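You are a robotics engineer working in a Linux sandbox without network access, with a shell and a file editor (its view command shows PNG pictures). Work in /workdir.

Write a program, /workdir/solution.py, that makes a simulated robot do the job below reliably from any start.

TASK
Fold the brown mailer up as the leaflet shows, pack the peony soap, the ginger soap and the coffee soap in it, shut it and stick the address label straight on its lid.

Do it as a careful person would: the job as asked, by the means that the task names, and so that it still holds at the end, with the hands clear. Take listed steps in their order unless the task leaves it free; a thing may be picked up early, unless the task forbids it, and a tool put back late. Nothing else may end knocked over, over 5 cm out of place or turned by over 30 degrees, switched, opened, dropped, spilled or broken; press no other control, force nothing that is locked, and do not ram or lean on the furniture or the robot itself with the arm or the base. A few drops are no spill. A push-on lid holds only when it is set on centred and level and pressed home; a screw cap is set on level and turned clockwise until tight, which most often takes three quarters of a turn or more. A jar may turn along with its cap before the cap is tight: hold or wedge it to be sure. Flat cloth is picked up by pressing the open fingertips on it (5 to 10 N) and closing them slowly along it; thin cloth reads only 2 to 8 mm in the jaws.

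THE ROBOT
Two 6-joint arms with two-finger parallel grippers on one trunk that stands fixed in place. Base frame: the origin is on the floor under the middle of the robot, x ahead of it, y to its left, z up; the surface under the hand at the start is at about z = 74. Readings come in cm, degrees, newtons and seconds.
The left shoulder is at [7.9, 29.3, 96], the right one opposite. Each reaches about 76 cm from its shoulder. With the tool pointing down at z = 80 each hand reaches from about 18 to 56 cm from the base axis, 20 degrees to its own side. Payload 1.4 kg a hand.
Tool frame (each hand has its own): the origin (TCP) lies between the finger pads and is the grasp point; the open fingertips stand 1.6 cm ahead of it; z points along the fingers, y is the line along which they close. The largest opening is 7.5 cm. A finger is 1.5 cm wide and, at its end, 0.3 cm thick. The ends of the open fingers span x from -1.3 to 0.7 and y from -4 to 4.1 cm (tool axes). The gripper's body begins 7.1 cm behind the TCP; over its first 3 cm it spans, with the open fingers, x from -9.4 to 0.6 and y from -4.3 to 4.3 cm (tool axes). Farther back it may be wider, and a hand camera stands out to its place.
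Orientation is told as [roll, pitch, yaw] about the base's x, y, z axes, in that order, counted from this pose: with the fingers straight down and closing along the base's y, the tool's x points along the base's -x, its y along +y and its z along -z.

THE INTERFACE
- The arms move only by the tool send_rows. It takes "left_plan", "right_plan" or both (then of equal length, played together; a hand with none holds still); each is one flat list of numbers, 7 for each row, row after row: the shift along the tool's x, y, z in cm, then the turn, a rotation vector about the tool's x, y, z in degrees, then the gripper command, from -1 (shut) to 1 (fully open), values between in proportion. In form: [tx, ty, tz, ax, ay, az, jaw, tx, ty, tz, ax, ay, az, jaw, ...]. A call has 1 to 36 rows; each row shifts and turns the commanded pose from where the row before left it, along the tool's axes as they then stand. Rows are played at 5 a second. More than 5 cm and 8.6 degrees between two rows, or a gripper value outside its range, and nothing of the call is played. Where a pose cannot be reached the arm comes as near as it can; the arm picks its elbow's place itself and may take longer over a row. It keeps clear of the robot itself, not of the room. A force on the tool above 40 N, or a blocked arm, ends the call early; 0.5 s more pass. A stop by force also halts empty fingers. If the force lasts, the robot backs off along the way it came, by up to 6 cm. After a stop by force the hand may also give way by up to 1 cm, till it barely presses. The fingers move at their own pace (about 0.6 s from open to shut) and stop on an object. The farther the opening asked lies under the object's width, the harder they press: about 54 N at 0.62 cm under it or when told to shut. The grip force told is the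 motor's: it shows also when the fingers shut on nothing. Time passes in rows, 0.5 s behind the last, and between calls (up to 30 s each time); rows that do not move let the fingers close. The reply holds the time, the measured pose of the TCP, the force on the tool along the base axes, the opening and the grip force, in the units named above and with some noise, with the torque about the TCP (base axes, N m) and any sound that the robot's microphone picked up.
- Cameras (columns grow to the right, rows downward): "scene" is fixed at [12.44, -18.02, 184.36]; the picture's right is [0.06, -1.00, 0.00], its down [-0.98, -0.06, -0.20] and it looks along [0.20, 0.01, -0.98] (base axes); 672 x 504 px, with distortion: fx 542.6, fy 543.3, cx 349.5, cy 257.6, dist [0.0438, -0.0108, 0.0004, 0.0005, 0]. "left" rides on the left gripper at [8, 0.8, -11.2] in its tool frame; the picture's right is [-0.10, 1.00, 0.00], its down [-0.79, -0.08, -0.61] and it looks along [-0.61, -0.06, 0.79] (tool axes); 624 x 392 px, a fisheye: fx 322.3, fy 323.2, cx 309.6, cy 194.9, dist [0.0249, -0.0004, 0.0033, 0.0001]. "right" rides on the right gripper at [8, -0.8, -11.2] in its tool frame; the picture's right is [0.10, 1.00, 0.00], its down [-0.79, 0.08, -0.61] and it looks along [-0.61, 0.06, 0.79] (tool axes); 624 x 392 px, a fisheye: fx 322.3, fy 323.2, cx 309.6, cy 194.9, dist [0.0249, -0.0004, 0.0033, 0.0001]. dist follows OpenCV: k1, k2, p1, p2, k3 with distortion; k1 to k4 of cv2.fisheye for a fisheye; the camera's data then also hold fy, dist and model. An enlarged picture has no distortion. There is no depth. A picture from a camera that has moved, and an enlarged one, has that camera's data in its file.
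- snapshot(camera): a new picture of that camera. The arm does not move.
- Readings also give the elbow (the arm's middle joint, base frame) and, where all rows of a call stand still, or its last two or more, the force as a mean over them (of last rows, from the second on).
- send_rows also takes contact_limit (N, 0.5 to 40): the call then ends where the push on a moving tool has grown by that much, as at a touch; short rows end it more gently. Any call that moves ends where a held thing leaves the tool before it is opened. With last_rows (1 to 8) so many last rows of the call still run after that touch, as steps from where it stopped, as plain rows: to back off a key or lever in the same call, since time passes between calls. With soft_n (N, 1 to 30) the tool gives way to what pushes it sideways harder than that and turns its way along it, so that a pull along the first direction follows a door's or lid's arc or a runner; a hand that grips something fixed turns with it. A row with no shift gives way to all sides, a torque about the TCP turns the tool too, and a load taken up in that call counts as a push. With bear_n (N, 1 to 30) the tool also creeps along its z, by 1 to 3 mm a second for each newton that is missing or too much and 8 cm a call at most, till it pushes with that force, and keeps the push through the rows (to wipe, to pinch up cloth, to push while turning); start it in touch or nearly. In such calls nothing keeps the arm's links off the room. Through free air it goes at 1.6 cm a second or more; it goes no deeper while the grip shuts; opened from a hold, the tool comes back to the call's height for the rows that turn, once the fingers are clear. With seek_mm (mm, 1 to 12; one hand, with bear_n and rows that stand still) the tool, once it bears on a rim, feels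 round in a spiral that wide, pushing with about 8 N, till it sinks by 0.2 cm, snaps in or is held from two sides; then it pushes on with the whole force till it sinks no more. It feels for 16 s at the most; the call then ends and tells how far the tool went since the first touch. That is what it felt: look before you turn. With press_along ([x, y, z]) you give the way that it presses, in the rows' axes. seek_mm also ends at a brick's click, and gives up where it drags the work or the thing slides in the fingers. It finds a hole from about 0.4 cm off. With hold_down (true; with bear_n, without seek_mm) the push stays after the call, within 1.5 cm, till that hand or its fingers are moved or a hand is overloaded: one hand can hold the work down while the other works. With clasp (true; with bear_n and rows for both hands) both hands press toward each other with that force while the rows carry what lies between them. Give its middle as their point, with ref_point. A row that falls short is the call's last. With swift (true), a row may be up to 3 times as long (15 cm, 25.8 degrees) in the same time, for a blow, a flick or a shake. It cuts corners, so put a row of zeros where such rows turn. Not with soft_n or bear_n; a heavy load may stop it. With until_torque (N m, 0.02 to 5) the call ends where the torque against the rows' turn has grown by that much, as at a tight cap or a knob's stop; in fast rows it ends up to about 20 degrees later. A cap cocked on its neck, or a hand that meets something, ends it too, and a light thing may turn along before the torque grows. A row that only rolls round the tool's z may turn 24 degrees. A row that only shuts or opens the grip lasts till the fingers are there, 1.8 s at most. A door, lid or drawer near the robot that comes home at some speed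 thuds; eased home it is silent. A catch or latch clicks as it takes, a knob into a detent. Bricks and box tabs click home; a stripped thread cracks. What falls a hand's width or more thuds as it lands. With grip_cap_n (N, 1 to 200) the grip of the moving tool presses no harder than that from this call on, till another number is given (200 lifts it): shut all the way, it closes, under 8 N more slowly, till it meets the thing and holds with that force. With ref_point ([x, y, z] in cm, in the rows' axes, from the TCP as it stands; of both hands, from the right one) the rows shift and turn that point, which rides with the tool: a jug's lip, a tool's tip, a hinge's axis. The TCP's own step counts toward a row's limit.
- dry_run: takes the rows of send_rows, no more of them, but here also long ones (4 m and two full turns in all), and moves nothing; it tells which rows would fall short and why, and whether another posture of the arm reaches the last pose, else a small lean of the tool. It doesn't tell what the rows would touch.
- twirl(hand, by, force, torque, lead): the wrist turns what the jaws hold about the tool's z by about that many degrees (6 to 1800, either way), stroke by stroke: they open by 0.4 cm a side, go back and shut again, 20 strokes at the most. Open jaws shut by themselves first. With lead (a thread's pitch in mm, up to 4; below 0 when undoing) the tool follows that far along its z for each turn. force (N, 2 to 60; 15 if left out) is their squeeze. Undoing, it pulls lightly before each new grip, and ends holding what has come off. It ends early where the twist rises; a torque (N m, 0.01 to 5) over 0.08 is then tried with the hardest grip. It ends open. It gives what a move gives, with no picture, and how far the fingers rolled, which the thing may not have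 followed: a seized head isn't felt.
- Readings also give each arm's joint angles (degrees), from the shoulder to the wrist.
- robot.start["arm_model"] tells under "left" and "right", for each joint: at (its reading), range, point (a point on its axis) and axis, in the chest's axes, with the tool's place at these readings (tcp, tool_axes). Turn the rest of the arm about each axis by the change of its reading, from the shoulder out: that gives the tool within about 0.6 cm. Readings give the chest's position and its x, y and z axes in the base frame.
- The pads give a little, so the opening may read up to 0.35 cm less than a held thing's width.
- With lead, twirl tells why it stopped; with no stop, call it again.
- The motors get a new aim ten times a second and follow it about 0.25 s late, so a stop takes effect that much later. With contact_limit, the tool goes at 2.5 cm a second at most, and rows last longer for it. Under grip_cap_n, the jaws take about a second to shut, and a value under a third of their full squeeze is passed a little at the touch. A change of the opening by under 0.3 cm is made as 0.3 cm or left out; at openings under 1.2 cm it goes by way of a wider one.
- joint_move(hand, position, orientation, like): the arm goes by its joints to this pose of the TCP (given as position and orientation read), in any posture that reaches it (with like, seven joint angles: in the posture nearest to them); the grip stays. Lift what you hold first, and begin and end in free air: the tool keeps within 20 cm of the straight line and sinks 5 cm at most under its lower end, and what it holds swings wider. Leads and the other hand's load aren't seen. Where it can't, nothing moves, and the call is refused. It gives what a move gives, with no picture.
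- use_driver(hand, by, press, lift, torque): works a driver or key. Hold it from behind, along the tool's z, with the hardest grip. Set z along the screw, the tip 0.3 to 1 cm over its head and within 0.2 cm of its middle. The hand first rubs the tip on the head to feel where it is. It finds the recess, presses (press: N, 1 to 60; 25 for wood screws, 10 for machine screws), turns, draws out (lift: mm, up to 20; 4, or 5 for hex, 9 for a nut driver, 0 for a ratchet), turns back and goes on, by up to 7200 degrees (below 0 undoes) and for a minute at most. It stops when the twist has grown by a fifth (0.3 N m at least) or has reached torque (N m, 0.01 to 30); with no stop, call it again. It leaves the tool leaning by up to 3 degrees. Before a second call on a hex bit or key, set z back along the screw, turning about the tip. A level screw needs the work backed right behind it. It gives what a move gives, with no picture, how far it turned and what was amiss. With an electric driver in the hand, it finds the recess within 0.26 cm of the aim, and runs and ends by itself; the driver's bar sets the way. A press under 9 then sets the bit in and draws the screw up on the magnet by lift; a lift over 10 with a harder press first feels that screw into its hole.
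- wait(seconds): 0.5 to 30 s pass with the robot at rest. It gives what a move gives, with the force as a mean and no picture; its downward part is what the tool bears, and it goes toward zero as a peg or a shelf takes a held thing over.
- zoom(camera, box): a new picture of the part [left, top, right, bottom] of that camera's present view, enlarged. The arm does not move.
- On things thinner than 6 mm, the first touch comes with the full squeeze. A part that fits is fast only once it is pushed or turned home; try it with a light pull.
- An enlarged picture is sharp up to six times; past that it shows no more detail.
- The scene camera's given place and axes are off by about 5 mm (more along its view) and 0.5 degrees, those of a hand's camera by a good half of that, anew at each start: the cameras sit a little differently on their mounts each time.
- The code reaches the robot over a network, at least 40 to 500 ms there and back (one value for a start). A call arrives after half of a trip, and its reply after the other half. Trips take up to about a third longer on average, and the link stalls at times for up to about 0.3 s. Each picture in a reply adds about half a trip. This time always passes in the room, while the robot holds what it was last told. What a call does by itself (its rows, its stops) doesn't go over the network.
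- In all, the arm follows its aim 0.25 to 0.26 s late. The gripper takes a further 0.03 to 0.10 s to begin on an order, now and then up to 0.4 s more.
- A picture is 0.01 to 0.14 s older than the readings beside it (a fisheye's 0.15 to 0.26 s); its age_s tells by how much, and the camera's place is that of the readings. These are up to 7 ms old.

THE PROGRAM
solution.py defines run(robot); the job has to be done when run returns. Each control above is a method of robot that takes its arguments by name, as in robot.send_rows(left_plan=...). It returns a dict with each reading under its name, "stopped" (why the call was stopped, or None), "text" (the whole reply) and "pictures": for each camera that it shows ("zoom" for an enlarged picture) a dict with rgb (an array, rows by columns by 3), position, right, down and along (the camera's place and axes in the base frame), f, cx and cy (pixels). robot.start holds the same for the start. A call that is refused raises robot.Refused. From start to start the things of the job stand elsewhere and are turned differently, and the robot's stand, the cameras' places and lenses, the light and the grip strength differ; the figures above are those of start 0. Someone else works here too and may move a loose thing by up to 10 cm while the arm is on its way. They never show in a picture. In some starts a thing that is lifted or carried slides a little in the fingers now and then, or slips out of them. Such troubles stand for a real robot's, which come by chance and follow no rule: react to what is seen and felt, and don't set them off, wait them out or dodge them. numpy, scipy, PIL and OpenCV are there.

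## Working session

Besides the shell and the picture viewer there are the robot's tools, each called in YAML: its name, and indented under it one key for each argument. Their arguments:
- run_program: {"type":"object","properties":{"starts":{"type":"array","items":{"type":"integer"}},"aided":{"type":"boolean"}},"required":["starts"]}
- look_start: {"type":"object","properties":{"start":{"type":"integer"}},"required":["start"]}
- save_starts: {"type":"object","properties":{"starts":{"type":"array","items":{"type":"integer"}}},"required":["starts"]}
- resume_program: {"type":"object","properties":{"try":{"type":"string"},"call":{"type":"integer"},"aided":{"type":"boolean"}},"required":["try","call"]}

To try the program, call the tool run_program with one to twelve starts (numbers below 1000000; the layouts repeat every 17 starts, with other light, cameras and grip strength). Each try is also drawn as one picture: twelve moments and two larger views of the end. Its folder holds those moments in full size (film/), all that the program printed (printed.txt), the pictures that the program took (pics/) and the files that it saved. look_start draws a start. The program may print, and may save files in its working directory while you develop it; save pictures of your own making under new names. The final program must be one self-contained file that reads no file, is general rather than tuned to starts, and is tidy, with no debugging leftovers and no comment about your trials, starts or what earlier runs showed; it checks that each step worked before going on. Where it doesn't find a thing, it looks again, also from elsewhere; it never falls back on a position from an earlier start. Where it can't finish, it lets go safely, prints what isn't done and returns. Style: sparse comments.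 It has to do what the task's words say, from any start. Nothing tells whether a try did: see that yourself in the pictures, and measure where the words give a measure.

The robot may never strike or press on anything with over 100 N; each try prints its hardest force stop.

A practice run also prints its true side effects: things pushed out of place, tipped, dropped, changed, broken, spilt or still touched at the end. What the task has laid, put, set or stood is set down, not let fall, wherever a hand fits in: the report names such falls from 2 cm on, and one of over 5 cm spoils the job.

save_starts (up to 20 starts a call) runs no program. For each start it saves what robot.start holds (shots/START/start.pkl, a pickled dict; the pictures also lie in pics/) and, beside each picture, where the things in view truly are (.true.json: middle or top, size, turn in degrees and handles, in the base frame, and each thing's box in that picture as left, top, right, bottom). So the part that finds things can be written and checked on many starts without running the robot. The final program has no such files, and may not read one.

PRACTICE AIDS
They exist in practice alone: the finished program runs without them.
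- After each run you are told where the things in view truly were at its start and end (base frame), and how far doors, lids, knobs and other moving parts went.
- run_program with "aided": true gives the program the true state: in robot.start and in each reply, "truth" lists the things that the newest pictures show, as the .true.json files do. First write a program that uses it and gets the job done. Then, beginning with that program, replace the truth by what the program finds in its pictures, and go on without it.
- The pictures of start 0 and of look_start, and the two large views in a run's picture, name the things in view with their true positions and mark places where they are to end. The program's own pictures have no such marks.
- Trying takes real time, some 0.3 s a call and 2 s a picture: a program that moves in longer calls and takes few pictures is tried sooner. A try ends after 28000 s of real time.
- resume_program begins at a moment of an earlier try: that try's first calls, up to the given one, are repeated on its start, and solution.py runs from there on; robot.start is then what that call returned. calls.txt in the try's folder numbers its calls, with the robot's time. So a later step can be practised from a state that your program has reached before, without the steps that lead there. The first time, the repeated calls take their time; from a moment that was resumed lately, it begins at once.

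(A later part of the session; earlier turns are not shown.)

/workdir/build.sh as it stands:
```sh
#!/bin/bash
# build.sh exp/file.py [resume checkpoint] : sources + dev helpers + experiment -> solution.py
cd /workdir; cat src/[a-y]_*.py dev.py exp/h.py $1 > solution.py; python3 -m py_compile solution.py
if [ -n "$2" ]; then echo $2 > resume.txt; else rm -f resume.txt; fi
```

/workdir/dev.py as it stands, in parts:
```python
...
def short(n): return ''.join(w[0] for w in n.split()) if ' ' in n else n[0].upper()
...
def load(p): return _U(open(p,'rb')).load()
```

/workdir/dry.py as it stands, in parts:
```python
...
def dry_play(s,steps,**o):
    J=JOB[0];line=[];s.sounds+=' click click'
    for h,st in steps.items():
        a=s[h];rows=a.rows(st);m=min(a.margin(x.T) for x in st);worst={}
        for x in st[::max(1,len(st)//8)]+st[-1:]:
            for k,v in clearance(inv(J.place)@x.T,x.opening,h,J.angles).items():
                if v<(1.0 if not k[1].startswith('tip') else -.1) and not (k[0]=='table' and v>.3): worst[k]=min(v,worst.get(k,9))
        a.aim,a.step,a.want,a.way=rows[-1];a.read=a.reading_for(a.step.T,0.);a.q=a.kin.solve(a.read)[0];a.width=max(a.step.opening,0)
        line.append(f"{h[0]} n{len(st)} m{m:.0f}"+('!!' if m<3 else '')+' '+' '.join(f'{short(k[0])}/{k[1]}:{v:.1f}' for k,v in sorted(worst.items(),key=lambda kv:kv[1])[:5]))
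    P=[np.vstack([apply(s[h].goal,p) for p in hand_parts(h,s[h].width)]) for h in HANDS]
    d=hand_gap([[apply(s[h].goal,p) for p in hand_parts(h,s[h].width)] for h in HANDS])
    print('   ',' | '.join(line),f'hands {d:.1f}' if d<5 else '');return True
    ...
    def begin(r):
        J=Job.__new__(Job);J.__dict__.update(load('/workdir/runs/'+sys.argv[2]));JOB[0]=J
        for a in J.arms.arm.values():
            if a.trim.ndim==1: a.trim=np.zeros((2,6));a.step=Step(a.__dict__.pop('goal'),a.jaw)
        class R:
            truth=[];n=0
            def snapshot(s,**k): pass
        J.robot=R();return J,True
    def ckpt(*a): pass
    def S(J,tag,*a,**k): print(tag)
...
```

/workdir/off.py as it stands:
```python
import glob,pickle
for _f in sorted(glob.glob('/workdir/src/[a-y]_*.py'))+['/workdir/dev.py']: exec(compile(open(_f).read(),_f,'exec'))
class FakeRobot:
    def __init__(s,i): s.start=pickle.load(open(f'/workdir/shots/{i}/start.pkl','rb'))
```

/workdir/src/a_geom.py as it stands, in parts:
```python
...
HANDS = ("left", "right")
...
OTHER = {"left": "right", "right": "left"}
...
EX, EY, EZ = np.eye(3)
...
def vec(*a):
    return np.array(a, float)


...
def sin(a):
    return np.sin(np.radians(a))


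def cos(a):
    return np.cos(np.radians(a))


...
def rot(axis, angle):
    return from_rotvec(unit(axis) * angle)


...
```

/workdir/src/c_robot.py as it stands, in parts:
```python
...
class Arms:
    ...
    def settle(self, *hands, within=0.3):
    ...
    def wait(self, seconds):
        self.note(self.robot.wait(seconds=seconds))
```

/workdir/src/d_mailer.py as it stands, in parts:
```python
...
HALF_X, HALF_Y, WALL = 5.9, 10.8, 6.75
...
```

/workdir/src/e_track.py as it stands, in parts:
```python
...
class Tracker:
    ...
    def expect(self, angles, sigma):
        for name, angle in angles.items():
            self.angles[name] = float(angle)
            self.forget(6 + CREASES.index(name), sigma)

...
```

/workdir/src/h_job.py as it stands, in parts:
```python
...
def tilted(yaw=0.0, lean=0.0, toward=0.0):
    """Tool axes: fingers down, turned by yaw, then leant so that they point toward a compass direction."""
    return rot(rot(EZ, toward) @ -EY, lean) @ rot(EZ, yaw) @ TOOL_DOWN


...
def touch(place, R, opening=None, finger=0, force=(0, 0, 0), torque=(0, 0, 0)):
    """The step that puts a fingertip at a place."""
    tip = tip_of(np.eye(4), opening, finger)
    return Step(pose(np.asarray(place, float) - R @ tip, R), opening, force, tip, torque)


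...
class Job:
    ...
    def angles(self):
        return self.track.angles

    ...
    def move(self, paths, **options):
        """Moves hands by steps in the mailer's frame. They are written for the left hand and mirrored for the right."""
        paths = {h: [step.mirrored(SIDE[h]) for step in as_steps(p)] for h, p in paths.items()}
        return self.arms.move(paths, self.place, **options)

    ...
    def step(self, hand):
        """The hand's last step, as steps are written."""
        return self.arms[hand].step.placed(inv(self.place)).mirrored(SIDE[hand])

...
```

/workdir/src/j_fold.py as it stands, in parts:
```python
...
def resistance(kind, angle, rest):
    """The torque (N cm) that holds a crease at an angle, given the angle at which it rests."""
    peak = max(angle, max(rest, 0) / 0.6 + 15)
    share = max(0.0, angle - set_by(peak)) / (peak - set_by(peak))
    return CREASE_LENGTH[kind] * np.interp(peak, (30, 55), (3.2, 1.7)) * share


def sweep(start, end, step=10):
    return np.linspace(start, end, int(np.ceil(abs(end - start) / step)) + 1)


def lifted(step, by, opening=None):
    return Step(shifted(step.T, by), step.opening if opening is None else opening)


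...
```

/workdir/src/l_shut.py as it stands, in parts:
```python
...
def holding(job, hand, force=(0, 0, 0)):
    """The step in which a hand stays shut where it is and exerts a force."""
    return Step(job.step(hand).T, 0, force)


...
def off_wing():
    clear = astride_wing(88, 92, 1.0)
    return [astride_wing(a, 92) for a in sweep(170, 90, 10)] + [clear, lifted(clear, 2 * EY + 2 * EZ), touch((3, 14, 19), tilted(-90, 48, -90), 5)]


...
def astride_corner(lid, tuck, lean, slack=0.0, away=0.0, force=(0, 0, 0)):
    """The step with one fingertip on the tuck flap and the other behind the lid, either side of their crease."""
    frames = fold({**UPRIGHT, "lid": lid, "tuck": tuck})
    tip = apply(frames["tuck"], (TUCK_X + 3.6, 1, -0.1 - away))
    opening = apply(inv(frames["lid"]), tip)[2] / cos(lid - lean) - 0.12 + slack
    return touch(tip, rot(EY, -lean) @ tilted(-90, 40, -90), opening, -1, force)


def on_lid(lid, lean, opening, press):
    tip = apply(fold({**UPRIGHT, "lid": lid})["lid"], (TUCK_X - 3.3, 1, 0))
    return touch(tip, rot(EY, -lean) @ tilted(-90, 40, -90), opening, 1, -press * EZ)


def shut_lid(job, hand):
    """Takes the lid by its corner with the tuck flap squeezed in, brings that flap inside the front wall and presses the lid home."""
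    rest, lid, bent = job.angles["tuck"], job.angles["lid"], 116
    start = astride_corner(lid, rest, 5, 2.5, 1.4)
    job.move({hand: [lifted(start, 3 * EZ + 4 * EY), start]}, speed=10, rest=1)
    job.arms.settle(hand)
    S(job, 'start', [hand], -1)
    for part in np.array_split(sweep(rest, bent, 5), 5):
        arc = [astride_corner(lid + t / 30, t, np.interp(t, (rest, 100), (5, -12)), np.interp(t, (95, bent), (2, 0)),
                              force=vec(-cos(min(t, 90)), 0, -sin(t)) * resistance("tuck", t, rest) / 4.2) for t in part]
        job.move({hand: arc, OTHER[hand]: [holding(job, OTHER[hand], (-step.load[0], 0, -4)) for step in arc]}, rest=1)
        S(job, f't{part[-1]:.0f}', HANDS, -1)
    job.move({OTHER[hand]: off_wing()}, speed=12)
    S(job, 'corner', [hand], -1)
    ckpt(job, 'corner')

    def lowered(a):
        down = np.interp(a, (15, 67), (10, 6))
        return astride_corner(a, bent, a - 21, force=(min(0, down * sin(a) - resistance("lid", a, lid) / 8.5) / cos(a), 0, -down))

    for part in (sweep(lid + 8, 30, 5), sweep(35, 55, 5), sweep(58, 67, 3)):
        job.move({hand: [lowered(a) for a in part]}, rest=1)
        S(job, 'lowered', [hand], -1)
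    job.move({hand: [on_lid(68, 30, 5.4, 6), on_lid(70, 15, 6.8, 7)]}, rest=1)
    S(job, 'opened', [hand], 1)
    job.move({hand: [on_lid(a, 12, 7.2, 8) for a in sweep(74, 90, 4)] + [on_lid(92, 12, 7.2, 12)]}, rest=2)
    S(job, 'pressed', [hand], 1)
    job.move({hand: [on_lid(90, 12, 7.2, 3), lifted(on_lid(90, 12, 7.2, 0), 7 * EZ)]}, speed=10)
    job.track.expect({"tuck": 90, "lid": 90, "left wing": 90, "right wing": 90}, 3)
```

```bash
cd /workdir && tail -n 30 runs/066_start10/printed.txt | cut -c1-260; ls runs/066_start10
```

```text
turned l[ 3.8 10.7 13.2] e[-0.1 0.1 0.1][-0. 1. 2.] x[-1. -0. 1.] w0.2 g60 r[ 5.7 8.3 10.9] e[-0.1 0.2 -0.9][ 1. 0. -1.] x[ 1. -0. -6.] w0.2 g60 M[-0.8 -0. ] 1 tilt4 z74.5 lfe90 li97 lo90 lt82 lw64 L3 ri92 ro90 rt87 
start l[ 3.3 12. 11.9] e[-0.1 -0.2 0. ][-0. 0. 0.] x[ 1. -0. 0.] w3.9 r[ 5.7 8.5 10.9] e[ 0.1 0.4 -0.9][ 1. 0. -0.] x[ 1. -1. -6.] w0.2 g60 M[-0.6 -0.1] -0 tilt5 z74.7 lw58 rw-2 
swept l[ 2.2 9.6 12. ] e[-0.3 -0.4 0.2][-1. 1. -0.] x[ 0. -1. 1.] w4.7 r[ 5.7 8.5 11. ] e[ 0.1 0.3 -0.8][ 1. 1. -0.] x[ 1. -4. -7.] w0.2 g60 M[-0.7 -0.1] -0 tilt4 z74.6 lw98 
swept l[ 2.4 6.8 12.2] e[-0.8 -0.9 0.4][-1. 1. -1.] x[ 1. -1. -0.] w3.6 r[ 5.6 8.4 11. ] e[ 0.1 0.3 -0.8][ 1. 1. -0.] x[ 1. -5. -7.] w0.2 g60 M[-0.7 0. ] 1 tilt4 z74.6 lw135 
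swept l[ 4.7 6.4 12.2] e[-0.6 0.1 0.3][-1. 2. -0.] x[ 2. -2. -2.] w0.7 g54 r[ 5.4 8.5 10.9] e[-0.1 0.4 -0.9][ 1. 1. -0.] x[ 0. -1. -7.] w0.2 g60 M[-0.8 -0.1] 1 tilt3 z74.4 lw172 
turned l[ 5.6 5.9 11.9] e[-0.2 -0.4 0.1][-1. 0. -1.] x[ 1. 1. -8.] w0.7 g52 r[ 4. 11.1 12.5] e[ 0.1 0.5 -0.7][0. 1. 3.] x[ 1. -2. -2.] w0.2 g60 M[ 0. -0.8] 2 L-1 rw68 
start l[ 5.2 5.9 11.9] e[-0.2 -0.4 0.1][-0. 0. -1.] x[ 1. 1. -8.] w0.7 g53 r[ 2.9 12.3 11.4] e[-0.4 0.1 -0.5][ 1. 1. -0.] x[ 2. -0. 3.] w4.0 M[ 0. -0.8] 2 tilt1 z74.2 rw65 
swept l[ 5.2 5.9 12. ] e[-0.1 -0.4 0.2][-1. 0. -1.] x[ 1. -2. -8.] w0.7 g53 r[ 1.7 10.1 11.1] e[-0.8 0.1 -0.7][ 1. 1. -1.] x[ 2. -3. 1.] w4.7 M[ 0. -0.8] 2 tilt1 z74.2 rw97 
swept l[ 5.2 5.9 12. ] e[-0.1 -0.4 0.2][-1. 0. -1.] x[ 1. -2. -7.] w0.7 g53 r[ 2.8 7.4 11.3] e[-0.4 -0.4 -0.6][ 0. 1. -1.] x[ 1. -3. 2.] w3.6 M[ 0. -0.8] 2 tilt1 z74.3 rw134 
swept l[ 5.1 6.1 11.9] e[-0.2 -0.2 0.1][-0. 0. -1.] x[ 1. 1. -8.] w0.7 g53 r[ 5.3 7. 11.2] e[-0. 0.6 -0.6][ 1. 1. -0.] x[ 1. -2. -0.] w0.6 g51 M[-0.1 -0.5] 1 tilt1 z74.2 rw172 
== wings call 224
turned l[ 4. 0.7 18.1] e[-0.1 0.2 -0.6][-0. 2. 0.] x[-1. 1. -2.] w0.2 g60 M[-0.1 -0.3] -0 B91 F90 lw104 T78 
start l[ 5.5 0.7 22.6] e[ 0.6 -0.3 0.4][-0. -1. -0.] x[0. 1. 1.] w3.5 M[-0. -0.3] -0 T39 
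t51 l[ 2.7 1. 20.5] e[-0.1 0. -0.2][ 1. 0. -0.] x[-2. -0. -1.] w4.7 r[ 5.3 6.9 11. ] e[-0.1 0.5 -0.8][ 1. -0. -1.] x[ 3. -2. -4.] w0.6 g50 M[-0. -0.3] -0 tilt1 z74.3 L1 T63 
t71 l[ 1.9 1. 18.8] e[-0.2 0. -0.8][ 1. 1. -1.] x[-1. 1. -3.] w5.2 r[ 5.5 7. 11. ] e[ 0.1 0.6 -0.8][ 1. -1. -1.] x[ 3. -2. -4.] w0.6 g50 M[-0. -0.3] -0 tilt2 z74.3 T89 
t86 l[ 2. 1. 17.6] e[ 0.2 0. -1. ][ 1. -0. -1.] x[-0. 1. -3.] w5.5 r[ 5.3 6.8 11.1] e[-0.1 0.5 -0.7][ 0. -0. -1.] x[ 1. -2. -5.] w0.6 g50 M[-0. -0.2] -0 tilt1 z74.2 T106 
t101 l[ 2.1 1.1 17.6] e[ 0.4 0.1 -0.1][ 0. -1. -0.] x[ 0. -0. -6.] w5.2 r[ 5.3 6.8 11.1] e[-0.1 0.4 -0.7][ 0. 0. -1.] x[ 0. -2. -5.] w0.6 g50 M[ 0.1 -0.2] -0 tilt1 z74.2  
t116 l[ 2.4 1.2 17.4] e[0.6 0.2 0.6][-0. -2. 0.] x[-1. -1. -8.] w3.6 g4 r[ 5.1 6.7 11.1] e[-0.3 0.4 -0.7][ 0. 0. -1.] x[ 0. -2. -5.] w0.6 g50 M[-0. -0.1] -1 T113 
corner l[ 1.8 1.1 17. ] e[-0. 0.1 0.2][ 1. -1. -0.] x[ 0. -0. -5.] w3.6 M[0.3 0.1] -2 L6 rw104 
== corner call 241
lowered l[-7. 2.9 11.2] e[-4.9 1.9 -2.8][ 5. 11. -1.] x[ 1. -1. -4.] w3.6 g2 M[-1.6 1.3] -2 L62 T79 
lowered l[-7.8 3.2 6.7] e[-3.4 2.2 -3.2][5. 9. 0.] x[ 4. -3. -8.] w3.6 M[-1.1 1.4] -2 L81 T72 
lowered l[-7. 2.3 5.3] e[-2.2 1.3 -2.4][ 3. 5. -0.] x[ 4. -2. -7.] w3.6 M[0.2 0.9] -4 F91 L84 T70 
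opened l[-3.1 2.2 7.8] e[-1.4 1.2 -2. ][3. 4. 1.] x[-3. 2. 2.] w6.8 M[-0.2 1.1] -3 T63 
pressed l[-2.5 1.7 6.9] e[-0.2 0.7 0.2][ 1. -0. 1.] x[ 2. -3. -16.] w7.3 M[0.8 0.2] -3 L87 T43 
  look250  [ 94 317] [39.33  2.86] -7.7 T90/54 L92/53 lw90/103 rw90/103 lt90/82 rt90/87 li90/97
shut M[ 0.2 -0. ] -0 L53 T54 
== shut call 250
calls.txt
ck_corner.pkl
ck_shut.pkl
ck_wings.pkl
film
film.png
log.pkl
look_250.pkl
pics
printed.txt
solution.py
```

```bash
cd /workdir && python3 - <<'E'
s=open('src/l_shut.py').read()
i=s.index("def shut_lid")
s=s[:i]+'''def take_corner(job, hand):
    """Squeezes the tuck flap in, with the other finger behind the lid."""
    rest, lid, bent = job.angles["tuck"], job.angles["lid"], 116
    start = astride_corner(lid, rest, 5, 2.5, 1.4)
    job.move({hand: [lifted(start, 3 * EZ + 4 * EY), start]}, speed=10, rest=1)
    job.arms.settle(hand)
    S(job, 'start', [hand], -1)
    for part in np.array_split(sweep(rest, bent, 5), 5):
        arc = [astride_corner(lid + t / 30, t, np.interp(t, (rest, 100), (5, -12)), np.interp(t, (95, bent), (2, 0)),
                              force=vec(-cos(min(t, 90)), 0, -sin(t)) * resistance("tuck", t, rest) / 4.2) for t in part]
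        job.move({hand: arc, OTHER[hand]: [holding(job, OTHER[hand], (-step.load[0], 0, -4)) for step in arc]}, rest=1)
        S(job, f't{part[-1]:.0f}', HANDS, -1)
    job.move({OTHER[hand]: off_wing()}, speed=12)
    S(job, 'corner', [hand], -1)


def lower_lid(job, hand):
    """Brings the tuck flap down inside the front wall and presses the lid home."""
    def lowered(a):
        radial, ahead = vec(-sin(a + 18), 0, cos(a + 18)), vec(-cos(a + 18), 0, -sin(a + 18))
        force = np.interp(a, (4, 15), (1, 2.5)) * ahead - np.interp(a, (22, 40), (7, 1.5)) * radial
        return astride_corner(a, 116, max(-12, a - 36), np.interp(a, (15, 30), (0, -0.4)), force=force)

    for part in (sweep(6, 16, 4), sweep(20, 28, 4), sweep(32, 44, 4), sweep(48, 56, 4), sweep(60, 68, 4)):
        job.move({hand: [lowered(a) for a in part]}, rest=1)
        S(job, f'low{part[-1]:.0f}', [hand], -1)
    job.move({hand: [on_lid(70, 25, 5.4, 4), on_lid(72, 15, 6.8, 5)]}, rest=1)
    S(job, 'opened', [hand], 1)
    job.move({hand: [on_lid(a, 12, 7.2, 7) for a in sweep(76, 90, 4)] + [on_lid(92, 12, 7.2, 12)]}, rest=2)
    S(job, 'pressed', [hand], 1)
    job.move({hand: [on_lid(90, 12, 7.2, 3), lifted(on_lid(90, 12, 7.2, 0), 7 * EZ)]}, speed=10)
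    job.track.expect({"tuck": 90, "lid": 90, "left wing": 90, "right wing": 90}, 3)
'''
open('src/l_shut.py','w').write(s)
E
cat > exp/e34.py <<'E'
def run(robot):
    J,resumed=begin(robot)
    J.robot.snapshot(camera='scene');S(J,'at',['left'],-1)
    lower_lid(J,'left')
    J.arms.wait(2);S(J,'shut',[])
    ckpt(J,'shut')
E
python3 dry.py exp/e34.py 066_start10/ck_corner.pkl | cut -c1-150; ./build.sh exp/e34.py 066_start10/ck_corner.pkl
```

```text
at
    l n5 m17 T/body:-1.2 T/rootA:-0.8 T/rootB:-0.5 T/tipA:-0.4 L/rootA:-0.3 
low16
    l n4 m24 T/body:-1.6 T/rootA:-1.2 L/rootA:0.1 T/wrist:0.1 T/stick:0.9 
low28
    l n5 m41 T/body:-1.6 T/rootA:-1.2 T/wrist:-0.1 T/stick:0.9 
low44
    l n4 m46  
low56
    l n4 m33  
low68
    l n4 m36  
opened
    l n8 m42  
pressed
    l n5 m42  
shut
```

resume_program:
  try: "066_start10"
  call: 241
  aided: true

```text
start 10: the program ran to its end; ended at 481 s after 12 calls; force stops 0; side effects: none; picture: runs/067_start10/film.png
truly, at the start (base frame, cm): brown mailer middle [37.3, -3.3, 74.1], turned -107.0 degrees; peony soap middle [35.1, 31.4, 75.0], turned -165.0 degrees; brown mailer inside top [37.7, -3.4, 74.3], turned -107.0 degrees; ginger soap middle [59.8, 26.1, 75.0], turned -124.0 degrees; coffee soap middle [49.0, 29.2, 75.0], turned -1.0 degrees; address label middle [38.6, -40.0, 81.6], turned -86.0 degrees; brown mailer right outer wall middle [33.2, -16.9, 74.1], turned to -0.0 degrees (shut 90.0, open 0.0); brown mailer front wall middle [28.4, -0.6, 74.1], turned to 0.0 degrees (shut 90.0, open 0.0); brown mailer right front ear middle [24.7, -13.2, 74.1], turned to -0.0 degrees (shut 90.0, open 0.0); brown mailer right wall top middle [32.1, -20.5, 74.1], turned to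 0.0 degrees (shut 90.0, open 0.0); brown mailer back wall middle [46.2, -6.0, 74.1], turned to -0.0 degrees (shut 90.0, open 0.0); brown mailer right back ear middle [42.3, -18.5, 74.1], turned to 0.0 degrees (shut 90.0, open 0.0); brown mailer right inner wall middle [31.0, -24.0, 74.1], turned to 0.0 degrees (shut 90.0, open 0.0); brown mailer left front ear middle [32.3, 11.9, 74.1], turned to -0.0 degrees (shut 90.0, open 0.0); brown mailer left outer wall middle [41.4, 10.3, 74.1], turned to -0.0 degrees (shut 90.0, open 0.0); brown mailer right lid wing middle [51.4, -20.3, 74.1], turned to 0.0 degrees (shut 90.0, open 0.0)
truly, at the end (base frame, cm): brown mailer middle [38.8, 2.6, 74.1], turned -94.0 degrees; peony soap middle [35.1, 31.4, 75.0], turned -165.0 degrees; brown mailer inside top [39.2, 2.6, 74.3], turned -94.0 degrees; ginger soap middle [59.8, 26.1, 75.0], turned -124.0 degrees; coffee soap middle [49.0, 29.2, 75.0], turned -1.0 degrees; address label middle [38.6, -40.0, 81.6], turned -86.0 degrees; brown mailer lid middle [38.9, 2.6, 80.7], turned to 91.5 degrees (shut 90.0, open 0.0); brown mailer front wall middle [32.9, 3.0, 77.5], turned to 89.4 degrees (shut 90.0, open 0.0); brown mailer tuck flap middle [33.2, 3.0, 77.4], turned to 88.1 degrees (shut 90.0, open 0.0); brown mailer left wall top middle [39.5, 13.1, 81.0], turned to 81.8 degrees (shut 90.0, open 0.0); brown mailer left lid wing middle [39.6, 11.7, 78.3], turned to 103.1 degrees (shut 90.0, open 0.0); brown mailer right wall top middle [38.1, -7.9, 81.0], turned to 86.9 degrees (shut 90.0, open 0.0); brown mailer left front ear middle [36.3, 13.3, 77.4], turned to 89.5 degrees (shut 90.0, open 0.0); brown mailer left inner wall middle [39.5, 12.7, 77.7], turned to 97.5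 degrees (shut 90.0, open 0.0); brown mailer left outer wall middle [39.6, 13.4, 77.6], turned to 89.6 degrees (shut 90.0, open 0.0); brown mailer back wall middle [44.7, 2.2, 77.6], turned to 90.8 degrees (shut 90.0, open 0.0)
truly, parts that move: brown mailer right outer wall turns from 90 (shut) to 0 (open) degrees: -0 at the start, -0 to 89.6 on the way, 89.6 at the end; brown mailer front wall turns from 90 (shut) to 0 (open) degrees: 0 at the start, 0 to 89.5 on the way, 89.4 at the end; brown mailer right front ear turns from 90 (shut) to 0 (open) degrees: -0 at the start, -0 to -0 on the way, -0 at the end; brown mailer right wall top turns from 90 (shut) to 0 (open) degrees: 0 at the start, 0 to 87.4 on the way, 86.9 at the end; brown mailer back wall turns from 90 (shut) to 0 (open) degrees: -0 at the start, -0 to 91.1 on the way, 90.8 at the end; brown mailer right back ear turns from 90 (shut) to 0 (open) degrees: 0 at the start, 0 to 0 on the way, 0 at the end; brown mailer right inner wall turns from 90 (shut) to 0 (open) degrees: 0 at the start, 0 to 92.3 on the way, 92.3 at the end; brown mailer left front ear turns from 90 (shut) to 0 (open) degrees: -0 at the start, -0 to 89.5 on the way, 89.5 at the end
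at l[ 1.8 1.1 17. ] e[-0. 0.1 0.2][ 1. -1. -0.] x[ 0. -0. -5.] w3.6 M[0.3 0.1] -2 B91 F90 li97 lo90 lt82 lw103 L6 rt87 rw104 T114 
low16 l[ 0.5 1.3 16.1] e[0.6 0.3 0.4][ 0. -2. 0.] x[ 1. -1. -8.] w3.7 g4 M[0.3 0.1] -2 L14 
low28 l[-1. 1.3 14.9] e[0.8 0.3 0.6][ 0. -3. -0.] x[ 1. -1. -6.] w3.9 g11 M[0.3 0.1] -2 L24 
low44 l[-3.6 1.4 12.1] e[-0.1 0.4 0.2][ 1. -0. -0.] x[ 1. -2. -4.] w3.8 g4 M[0.3 0.1] -2 lfe90 L47 T111 
  !! 246 |stopped in row 1 (left hand): the held thing left the tool; the commanded pose is now the measured one
  !! 247 |stopped in row 4 (left hand): the held thing left the tool; the commanded pose is now the measured one
low56 l[-4.2 1.2 9.9] e[0.1 0.2 0.1][ 0. -0. 0.] x[ 1. -1. -4.] w3.8 M[ 0.8 -0.2] -2 L60 T106 
low68 l[-4.7 1.2 7.6] e[0. 0.2 0. ][ 1. -0. 0.] x[ 2. -2. -3.] w3.8 M[ 1.1 -0.1] -2 L72 T103 
opened l[-2.2 1.7 8.6] e[-0.3 0.7 -0.9][2. 1. 1.] x[-4. 2. 3.] w6.8 M[ 0.3 -0. ] -1 L79 T99 
pressed l[-2.7 1.8 6.6] e[-0.4 0.8 -0.2][2. 1. 1.] x[ 1. -2. -14.] w7.1 M[-0.1 -0.1] 1 L92 T88 
shut M[-0.1 -0.1] 1  
== shut call 253
```

```bash
cd /workdir && python3 - <<'E'
s=open('src/l_shut.py').read()
s=s.replace('''np.interp(a, (22, 40), (7, 1.5)) * radial''','''np.interp(a, (22, 50), (7, 2)) * radial''')
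s=s.replace('''max(-12, a - 36), np.interp(a, (15, 30), (0, -0.4)), force=force)''','''max(-12, a - 34), np.interp(a, (15, 30, 60), (0, -0.5, -1.2)), force=force)''')
s=s.replace('''    for part in (sweep(6, 16, 4), sweep(20, 28, 4), sweep(32, 44, 4), sweep(48, 56, 4), sweep(60, 68, 4)):
        job.move({hand: [lowered(a) for a in part]}, rest=1)''','''    for part in (sweep(6, 28, 4), sweep(32, 44, 4), sweep(48, 56, 4), sweep(60, 66, 4)):
        job.move({hand: [lowered(a) for a in part]}, grip_cap_n=16)''')
s=s.replace('''on_lid(72, 15, 6.8, 5)]}, rest=1)''','''on_lid(72, 15, 6.8, 5)]}, rest=1, grip_cap_n=200)''')
open('src/l_shut.py','w').write(s)
E
./build.sh exp/e34.py 066_start10/ck_corner.pkl
```

```text
(no output)
```

resume_program:
  try: "066_start10"
  call: 241
  aided: true

```text
start 10: the program ran to its end; ended at 479 s after 10 calls; force stops 0; side effects: none; picture: runs/068_start10/film.png
truly, at the start (base frame, cm): brown mailer middle [37.3, -3.3, 74.1], turned -107.0 degrees; peony soap middle [35.1, 31.4, 75.0], turned -165.0 degrees; brown mailer inside top [37.7, -3.4, 74.3], turned -107.0 degrees; ginger soap middle [59.8, 26.1, 75.0], turned -124.0 degrees; coffee soap middle [49.0, 29.2, 75.0], turned -1.0 degrees; address label middle [38.6, -40.0, 81.6], turned -86.0 degrees; brown mailer right outer wall middle [33.2, -16.9, 74.1], turned to -0.0 degrees (shut 90.0, open 0.0); brown mailer front wall middle [28.4, -0.6, 74.1], turned to 0.0 degrees (shut 90.0, open 0.0); brown mailer right front ear middle [24.7, -13.2, 74.1], turned to -0.0 degrees (shut 90.0, open 0.0); brown mailer right wall top middle [32.1, -20.5, 74.1], turned to 0.0 degrees (shut 90.0, open 0.0); brown mailer back wall middle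 [46.2, -6.0, 74.1], turned to -0.0 degrees (shut 90.0, open 0.0); brown mailer right back ear middle [42.3, -18.5, 74.1], turned to 0.0 degrees (shut 90.0, open 0.0); brown mailer right inner wall middle [31.0, -24.0, 74.1], turned to 0.0 degrees (shut 90.0, open 0.0); brown mailer left front ear middle [32.3, 11.9, 74.1], turned to -0.0 degrees (shut 90.0, open 0.0); brown mailer left outer wall middle [41.4, 10.3, 74.1], turned to -0.0 degrees (shut 90.0, open 0.0); brown mailer right lid wing middle [51.4, -20.3, 74.1], turned to 0.0 degrees (shut 90.0, open 0.0)
truly, at the end (base frame, cm): brown mailer middle [39.0, 2.8, 74.1], turned -95.0 degrees; peony soap middle [35.1, 31.4, 75.0], turned -165.0 degrees; ginger soap middle [59.8, 26.1, 75.0], turned -124.0 degrees; coffee soap middle [49.0, 29.2, 75.0], turned -1.0 degrees; address label middle [38.6, -40.0, 81.6], turned -86.0 degrees; brown mailer lid middle [39.0, 2.8, 80.7], turned to 91.5 degrees (shut 90.0, open 0.0); brown mailer front wall middle [33.1, 3.3, 77.5], turned to 89.4 degrees (shut 90.0, open 0.0); brown mailer tuck flap middle [33.4, 3.3, 77.4], turned to 88.1 degrees (shut 90.0, open 0.0); brown mailer left wall top middle [39.9, 13.3, 81.0], turned to 81.8 degrees (shut 90.0, open 0.0); brown mailer left lid wing middle [39.9, 11.9, 78.3], turned to 103.1 degrees (shut 90.0, open 0.0); brown mailer right wall top middle [38.1, -7.6, 81.0], turned to 86.9 degrees (shut 90.0, open 0.0); brown mailer left inner wall middle [39.8, 12.9, 77.7], turned to 97.5 degrees (shut 90.0, open 0.0); brown mailer left outer wall middle [39.9, 13.7, 77.6], turned to 89.6 degrees (shut 90.0, open 0.0); brown mailer right lid wing middle [38.3, -6.3, 78.2], turned to 103.2 degrees (shut 90.0, open 0.0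); brown mailer back wall middle [44.8, 2.4, 77.6], turned to 90.8 degrees (shut 90.0, open 0.0); brown mailer right inner wall middle [38.1, -7.3, 77.6], turned to 92.5 degrees (shut 90.0, open 0.0)
truly, parts that move: brown mailer right outer wall turns from 90 (shut) to 0 (open) degrees: -0 at the start, -0 to -0 on the way, -0 at the end; brown mailer front wall turns from 90 (shut) to 0 (open) degrees: 0 at the start, 0 to 89.5 on the way, 89.4 at the end; brown mailer right front ear turns from 90 (shut) to 0 (open) degrees: -0 at the start, -0 to -0 on the way, -0 at the end; brown mailer right wall top turns from 90 (shut) to 0 (open) degrees: 0 at the start, 0 to 87 on the way, 86.9 at the end; brown mailer back wall turns from 90 (shut) to 0 (open) degrees: -0 at the start, -0 to 91.1 on the way, 90.8 at the end; brown mailer right back ear turns from 90 (shut) to 0 (open) degrees: 0 at the start, 0 to 0 on the way, 0 at the end; brown mailer right inner wall turns from 90 (shut) to 0 (open) degrees: 0 at the start, 0 to 92.5 on the way, 92.5 at the end; brown mailer left front ear turns from 90 (shut) to 0 (open) degrees: -0 at the start, -0 to -0 on the way, -0 at the end
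at l[ 1.8 1.1 17. ] e[-0. 0.1 0.2][ 1. -1. -0.] x[ 0. -0. -5.] w3.6 M[0.3 0.1] -2 B91 F90 lbe90 li97 lo90 lt82 lw103 L6 rt87 rw104 T114 
low28 l[-0.8 1.3 15.2] e[1.1 0.3 0.9][ 0. -4. -0.] x[ 2. -2. -7.] w3.7 g5 M[0.3 0.1] -2 L22 
low44 l[-3.1 1.3 12.4] e[0.5 0.3 0.5][ 1. -2. 0.] x[ 1. -2. -5.] w3.3 g4 M[0.5 0. ] -2 L46 
  !! 245 |stopped in row 3 (left hand): the held thing left the tool; the commanded pose is now the measured one
low56 l[-4.2 1.3 9.8] e[0.2 0.3 0. ][ 1. -1. 0.] x[-0. 1. -1.] w3.0 M[ 1.2 -0.1] -3 L65 T105 
low66 l[-4.4 1.4 7.9] e[ 0.3 0.4 -0.1][ 1. -1. 1.] x[ 3. -2. -5.] w2.9 M[ 1.2 -0.1] -3 L74 T102 
opened l[-2.4 1.8 8.6] e[-0.5 0.8 -1. ][2. 2. 1.] x[-2. 1. -1.] w6.8 M[0.5 0.1] -1 L80 T98 
pressed l[-3.1 2. 6.6] e[-0.8 1. -0.1][2. 2. 1.] x[ 3. -4. -18.] w7.2 M[0.1 0.2] -0 L92 T88 
shut M[0.1 0.1] -0 ri92 
== shut call 251
```

```bash
cd /workdir && python3 - <<'E'
s=open('src/l_shut.py').read()
i=s.index("    def lowered(a)");j=s.index("    S(job, 'opened'")
s=s[:i]+'''    def lowered(a):
        radial, ahead = vec(-sin(a + 18), 0, cos(a + 18)), vec(-cos(a + 18), 0, -sin(a + 18))
        force = np.interp(a, (4, 15), (1, 2.3)) * ahead - np.interp(a, (22, 50), (7, 6)) * radial
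        return astride_corner(a, 116, max(-12, a - 34), np.interp(a, (15, 30), (0, -0.3)), force=force)

    other = OTHER[hand]
    job.move({other: [touch((10, 12, 13), behind_box().T[:3, :3], 0), lifted(behind_box(), 2 * EX), behind_box()]}, speed=15, rest=1)
    S(job, 'stop', [other])
    for part in (sweep(6, 28, 4), sweep(32, 44, 4), sweep(48, 56, 4), sweep(60, 66, 4)):
        arc = [lowered(a) for a in part]
        job.move({hand: arc, other: [behind_box(max(0, step.load[0] - 1)) for step in arc]})
        S(job, f'low{part[-1]:.0f}', HANDS, -1)
    job.move({hand: [on_lid(70, 25, 5.4, 4), on_lid(72, 15, 6.8, 5)], other: [behind_box(), lifted(behind_box(), 1.5 * EX)]}, rest=1)
'''+s[j:]
s=s.replace('''def take_corner''','''def behind_box(push=0.0):
    return touch((HALF_X + 0.6, 0.5, 4), rot(EZ, -22) @ tilted(-90, 50, -90), 0, force=-push * EX)


def take_corner''')
open('src/l_shut.py','w').write(s)
E
python3 dry.py exp/e34.py 066_start10/ck_corner.pkl | cut -c1-170; ./build.sh exp/e34.py 066_start10/ck_corner.pkl
```

```text
at
    r n11 m14 L/body:-1.6 rw/body:-1.6 L/rootA:-1.2 L/wrist:-0.9 T/body:-0.9 hands 1.5
stop
    l n7 m17 T/body:-1.6 T/rootA:-1.2 T/rootB:-0.5 T/tipA:-0.4 L/rootA:-0.3 | r n7 m40 L/body:-1.6 rw/body:-1.6 L/rootA:-1.2 L/wrist:-0.9 T/wrist:-0.7 hands 2.6
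low28
    l n4 m44 T/body:-1.6 T/rootA:-1.2 T/wrist:0.0 | r n4 m40 L/body:-1.6 rw/body:-1.6 L/rootA:-1.2 L/wrist:-0.9 T/wrist:-0.7 hands 3.9
low44
    l n3 m44  | r n3 m40 L/body:-1.6 rw/body:-1.6 L/rootA:-1.2 L/wrist:-0.9 T/wrist:-0.7 
low56
    l n3 m33  | r n3 m40 L/body:-1.6 rw/body:-1.6 L/rootA:-1.2 L/wrist:-0.9 T/wrist:-0.7 
low66
    l n4 m36  | r n4 m39 L/body:-1.6 rw/body:-1.6 L/rootA:-1.2 L/wrist:-0.9 T/wrist:-0.7 
opened
    l n8 m42  
pressed
    l n5 m42  
shut
```

```bash
cd /workdir && python3 - <<'E'
s=open('src/l_shut.py').read()
s=s.replace('''touch((HALF_X + 0.6, 0.5, 4), rot(EZ, -22) @ tilted(-90, 50, -90), 0, force=-push * EX)''','''touch((HALF_X + 0.5, 1.5, 3.5), rot(EZ, -16) @ rot(EY, 13) @ tilted(-90, 60, -90), 5, -1, -push * EX)''')
s=s.replace('''[touch((10, 12, 13), behind_box().T[:3, :3], 0), lifted(behind_box(), 2 * EX), behind_box()]''','''[lifted(behind_box(), vec(3, 14, 10)), lifted(behind_box(), vec(2.5, 4, 2)), lifted(behind_box(), EX), behind_box()]''')
open('src/l_shut.py','w').write(s)
E
python3 dry.py exp/e34.py 066_start10/ck_corner.pkl | cut -c1-190 | head -5; ./build.sh exp/e34.py 066_start10/ck_corner.pkl
```

```text
at
    r n13 m-14!! T/cam:-1.5 B/rootA:0.6 L/rootA:0.6 rw/rootA:0.9 hands 4.8
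stop
    l n7 m17 T/body:-1.6 T/rootA:-1.2 T/rootB:-0.5 T/tipA:-0.4 L/rootA:-0.3 | r n7 m28 T/cam:-1.5 B/rootA:0.6 L/rootA:0.6 rw/rootA:0.9 
low28
```

```bash
cd /workdir && python3 - <<'E'
s=open('src/l_shut.py').read()
s=s.replace('''touch((HALF_X + 0.5, 1.5, 3.5), rot(EZ, -16) @ rot(EY, 13) @ tilted(-90, 60, -90), 5''','''touch((HALF_X + 0.5, 1.5, 4.5), rot(EZ, -10) @ rot(EY, 14) @ tilted(-90, 50, -90), 5''')
s=s.replace('''lifted(behind_box(), vec(3, 14, 10)), lifted(behind_box(), vec(2.5, 4, 2))''','''touch((8.5, 15, 14), tilted(-90, 50, -90), 5, -1), lifted(behind_box(), vec(2, 6, 2))''')
open('src/l_shut.py','w').write(s)
s=open('dry.py').read()
s=s.replace("f'{short(k[0])}/{k[1]}","f'{short(k[0]) if k[0]!=\"table\" else \"TAB\"}/{k[1]}")
open('dry.py','w').write(s)
E
python3 dry.py exp/e34.py 066_start10/ck_corner.pkl | cut -c1-190 | head -5; ./build.sh exp/e34.py 066_start10/ck_corner.pkl
```

```text
at
    r n13 m26 L/rootA:0.1 rw/rootA:0.4 B/rootA:0.4 L/body:0.8 rw/body:1.0 hands 2.7
stop
    l n7 m17 T/body:-1.6 T/rootA:-1.2 T/rootB:-0.5 T/tipA:-0.4 L/rootA:-0.3 | r n7 m37 L/rootA:0.1 rw/rootA:0.4 B/rootA:0.4 L/body:0.8 rw/body:1.0 
low28
```

```bash
cd /workdir && python3 - <<'E'
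s=open('src/l_shut.py').read()
s=s.replace('''    other = OTHER[hand]
    job.move({other: [touch((8.5''','''    other = OTHER[hand]
    job.move({hand: [lowered(a) for a in sweep(6, 28, 4)]})
    job.move({other: [touch((8.5''')
s=s.replace("(sweep(6, 28, 4), sweep(32, 44, 4),","(sweep(28, 44, 4),")
open('src/l_shut.py','w').write(s)
E
./build.sh exp/e34.py 066_start10/ck_corner.pkl
```

```text
(no output)
```

resume_program:
  try: "066_start10"
  call: 241
  aided: true

```text
start 10: the program ran to its end; ended at 480 s after 10 calls; force stops 0; side effects: none; picture: runs/069_start10/film.png
truly, at the start (base frame, cm): brown mailer middle [37.3, -3.3, 74.1], turned -107.0 degrees; peony soap middle [35.1, 31.4, 75.0], turned -165.0 degrees; brown mailer inside top [37.7, -3.4, 74.3], turned -107.0 degrees; ginger soap middle [59.8, 26.1, 75.0], turned -124.0 degrees; coffee soap middle [49.0, 29.2, 75.0], turned -1.0 degrees; address label middle [38.6, -40.0, 81.6], turned -86.0 degrees; brown mailer right outer wall middle [33.2, -16.9, 74.1], turned to -0.0 degrees (shut 90.0, open 0.0); brown mailer front wall middle [28.4, -0.6, 74.1], turned to 0.0 degrees (shut 90.0, open 0.0); brown mailer right front ear middle [24.7, -13.2, 74.1], turned to -0.0 degrees (shut 90.0, open 0.0); brown mailer right wall top middle [32.1, -20.5, 74.1], turned to 0.0 degrees (shut 90.0, open 0.0); brown mailer back wall middle [46.2, -6.0, 74.1], turned to -0.0 degrees (shut 90.0, open 0.0); brown mailer right back ear middle [42.3, -18.5, 74.1], turned to 0.0 degrees (shut 90.0, open 0.0); brown mailer right inner wall middle [31.0, -24.0, 74.1], turned to 0.0 degrees (shut 90.0, open 0.0); brown mailer left front ear middle [32.3, 11.9, 74.1],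 turned to -0.0 degrees (shut 90.0, open 0.0); brown mailer left outer wall middle [41.4, 10.3, 74.1], turned to -0.0 degrees (shut 90.0, open 0.0); brown mailer right lid wing middle [51.4, -20.3, 74.1], turned to 0.0 degrees (shut 90.0, open 0.0)
truly, at the end (base frame, cm): brown mailer middle [37.3, 3.0, 74.1], turned -99.0 degrees; peony soap middle [35.1, 31.4, 75.0], turned -165.0 degrees; ginger soap middle [59.8, 26.1, 75.0], turned -124.0 degrees; coffee soap middle [49.0, 29.2, 75.0], turned -1.0 degrees; address label middle [38.6, -40.0, 81.6], turned -86.0 degrees; brown mailer back wall middle [43.1, 2.0, 77.6], turned to 90.8 degrees (shut 90.0, open 0.0); brown mailer lid middle [37.4, 3.0, 80.7], turned to 91.5 degrees (shut 90.0, open 0.0); brown mailer front wall middle [31.5, 3.9, 77.5], turned to 89.4 degrees (shut 90.0, open 0.0); brown mailer tuck flap middle [31.8, 3.9, 77.4], turned to 88.1 degrees (shut 90.0, open 0.0); brown mailer right back ear middle [38.8, -7.9, 77.4], turned to 89.5 degrees (shut 90.0, open 0.0); brown mailer left wall top middle [39.0, 13.3, 81.0], turned to 81.8 degrees (shut 90.0, open 0.0); brown mailer right lid wing middle [36.0, -6.1, 78.2], turned to 103.2 degrees (shut 90.0, open 0.0); brown mailer left lid wing middle [39.0, 11.9, 78.3], turned to 103.2 degrees (shut 90.0, open 0.0); brown mailer right inner wall middle [35.7, -7.0, 77.6], turned to 92.6 degrees (shut 90.0, open 0.0); brown mailer right wall top middle [35.6, -7.4, 81.0], turned to 86.8 degrees (shut 90.0, open 0.0); brown mailer right outer wall middle [35.6, -7.7, 77.6], turned to 89.6 degrees (shut 90.0, open 0.0)
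truly, parts that move: brown mailer right outer wall turns from 90 (shut) to 0 (open) degrees: -0 at the start, -0 to 89.6 on the way, 89.6 at the end; brown mailer front wall turns from 90 (shut) to 0 (open) degrees: 0 at the start, 0 to 89.5 on the way, 89.4 at the end; brown mailer right front ear turns from 90 (shut) to 0 (open) degrees: -0 at the start, -0 to -0 on the way, -0 at the end; brown mailer right wall top turns from 90 (shut) to 0 (open) degrees: 0 at the start, 0 to 87 on the way, 86.8 at the end; brown mailer back wall turns from 90 (shut) to 0 (open) degrees: -0 at the start, -0 to 91.1 on the way, 90.8 at the end; brown mailer right back ear turns from 90 (shut) to 0 (open) degrees: 0 at the start, 0 to 89.5 on the way, 89.5 at the end; brown mailer right inner wall turns from 90 (shut) to 0 (open) degrees: 0 at the start, 0 to 92.6 on the way, 92.6 at the end; brown mailer left front ear turns from 90 (shut) to 0 (open) degrees: -0 at the start, -0 to -0 on the way, -0 at the end
at l[ 1.8 1.1 17. ] e[-0. 0.1 0.2][ 1. -1. -0.] x[ 0. -0. -5.] w3.6 M[0.3 0.1] -2 B91 F90 lbe90 li97 lo90 lt82 lw103 L6 rt87 rw104 T114 
stop r[8.9 1.3 2.5] e[ 0. 0.2 -1.4][ 1. -0. -0.] x[-0. 0. 2.] w5.0 M[0.3 0.1] -2 L23 ri92 ro90 
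low44 l[-2.8 1.4 12.7] e[0.8 0.4 0.8][ 0. -2. 0.] x[ 5. -3. -9.] w3.9 g13 r[6.2 1.8 3.1] e[-0.3 0.3 -1.4][ 1. 0. -0.] x[-4. 0. 2.] w4.9 M[0.3 0.1] -2 L39 
low56 l[-3.8 1.4 10.7] e[0.7 0.4 1. ][ 1. -1. 1.] x[ 8. -5. -11.] w3.9 g11 r[6.1 1.8 3.1] e[-0.3 0.3 -1.4][ 1. 1. -0.] x[-4. 0. 1.] w4.9 M[0.3 0.1] -2 L51 
low66 l[-4.2 1.4 8.6] e[0.5 0.4 0.7][ 1. -1. 1.] x[ 10. -6. -10.] w3.8 g8 r[6.2 1.7 3.1] e[-0.3 0.2 -1.4][ 1. 0. -0.] x[-5. 0. 1.] w4.9 M[0.3 0.1] -2 tilt2 z74.3 L64 
opened l[-1.5 1.6 9.4] e[ 0.4 0.6 -0.2][ 1. -1. 1.] x[-2. 0. -3.] w6.8 M[-0.8 -0. ] -5 L71 T103 
pressed l[-3. 2.1 6.5] e[-0.7 1.1 -0.2][2. 2. 1.] x[ 3. -4. -18.] w7.2 M[-1.6 0.1] -4 L92 T88 
shut M[-1.6 0.1] -4  
== shut call 251
```

```bash
cd /workdir && ls pics | head -60; ls shots shots/10 shots/10/pics; python3 - <<'E'
import json
for n in range(17):
    try: d=json.load(open(f'/workdir/shots/{n}/pics/000_scene.true.json'))
    except Exception as e: print(n,e);continue
    if isinstance(d,dict): d=d.get('things',d)
    if n==10:
        for t in d:
            if 'mailer ' not in t['name']: print(t)
E
```

```text
a.png
b.png
blank.png
blank_raw.png
grip.png
leaf.png
leaf2.png
m.png
m0.png
m1.png
m2.png
maps.png
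o.png
shots:
0
1
10
11
12
13
14
15
16
2
3
4
5
6
7
8
9

shots/10:
pics
start.pkl

shots/10/pics:
000_left.json
000_left.png
000_left.true.json
000_right.json
000_right.png
000_right.true.json
000_scene.json
000_scene.png
000_scene.true.json
{'name': 'brown mailer', 'centre': [37.3, -3.3, 74.1], 'size': [21.6, 11.8, 0.3], 'yaw': -107.0, 'tilt': 0, 'foot_top_z': [74.0, 74.3], 'box': [242, 248, 333, 335]}
{'name': 'peony soap', 'centre': [35.1, 31.4, 75.0], 'size': [7.6, 4.6, 2.0], 'yaw': -165.0, 'tilt': 0, 'foot_top_z': [74.0, 76.0]}
{'name': 'ginger soap', 'centre': [59.8, 26.1, 75.0], 'size': [7.6, 4.6, 2.0], 'yaw': -124.0, 'tilt': 0, 'foot_top_z': [74.0, 76.0], 'box': [298, 186, 304, 192]}
{'name': 'coffee soap', 'centre': [49.0, 29.2, 75.0], 'size': [7.6, 4.6, 2.0], 'yaw': -1.0, 'tilt': 0, 'foot_top_z': [74.0, 76.0], 'box': [232, 184, 248, 204]}
{'name': 'address label', 'centre': [38.6, -40.0, 81.6], 'size': [9.0, 6.0, 0.0], 'yaw': -86.0, 'tilt': 0, 'foot_top_z': [81.5, 81.6], 'box': [389, 352, 460, 410]}
```

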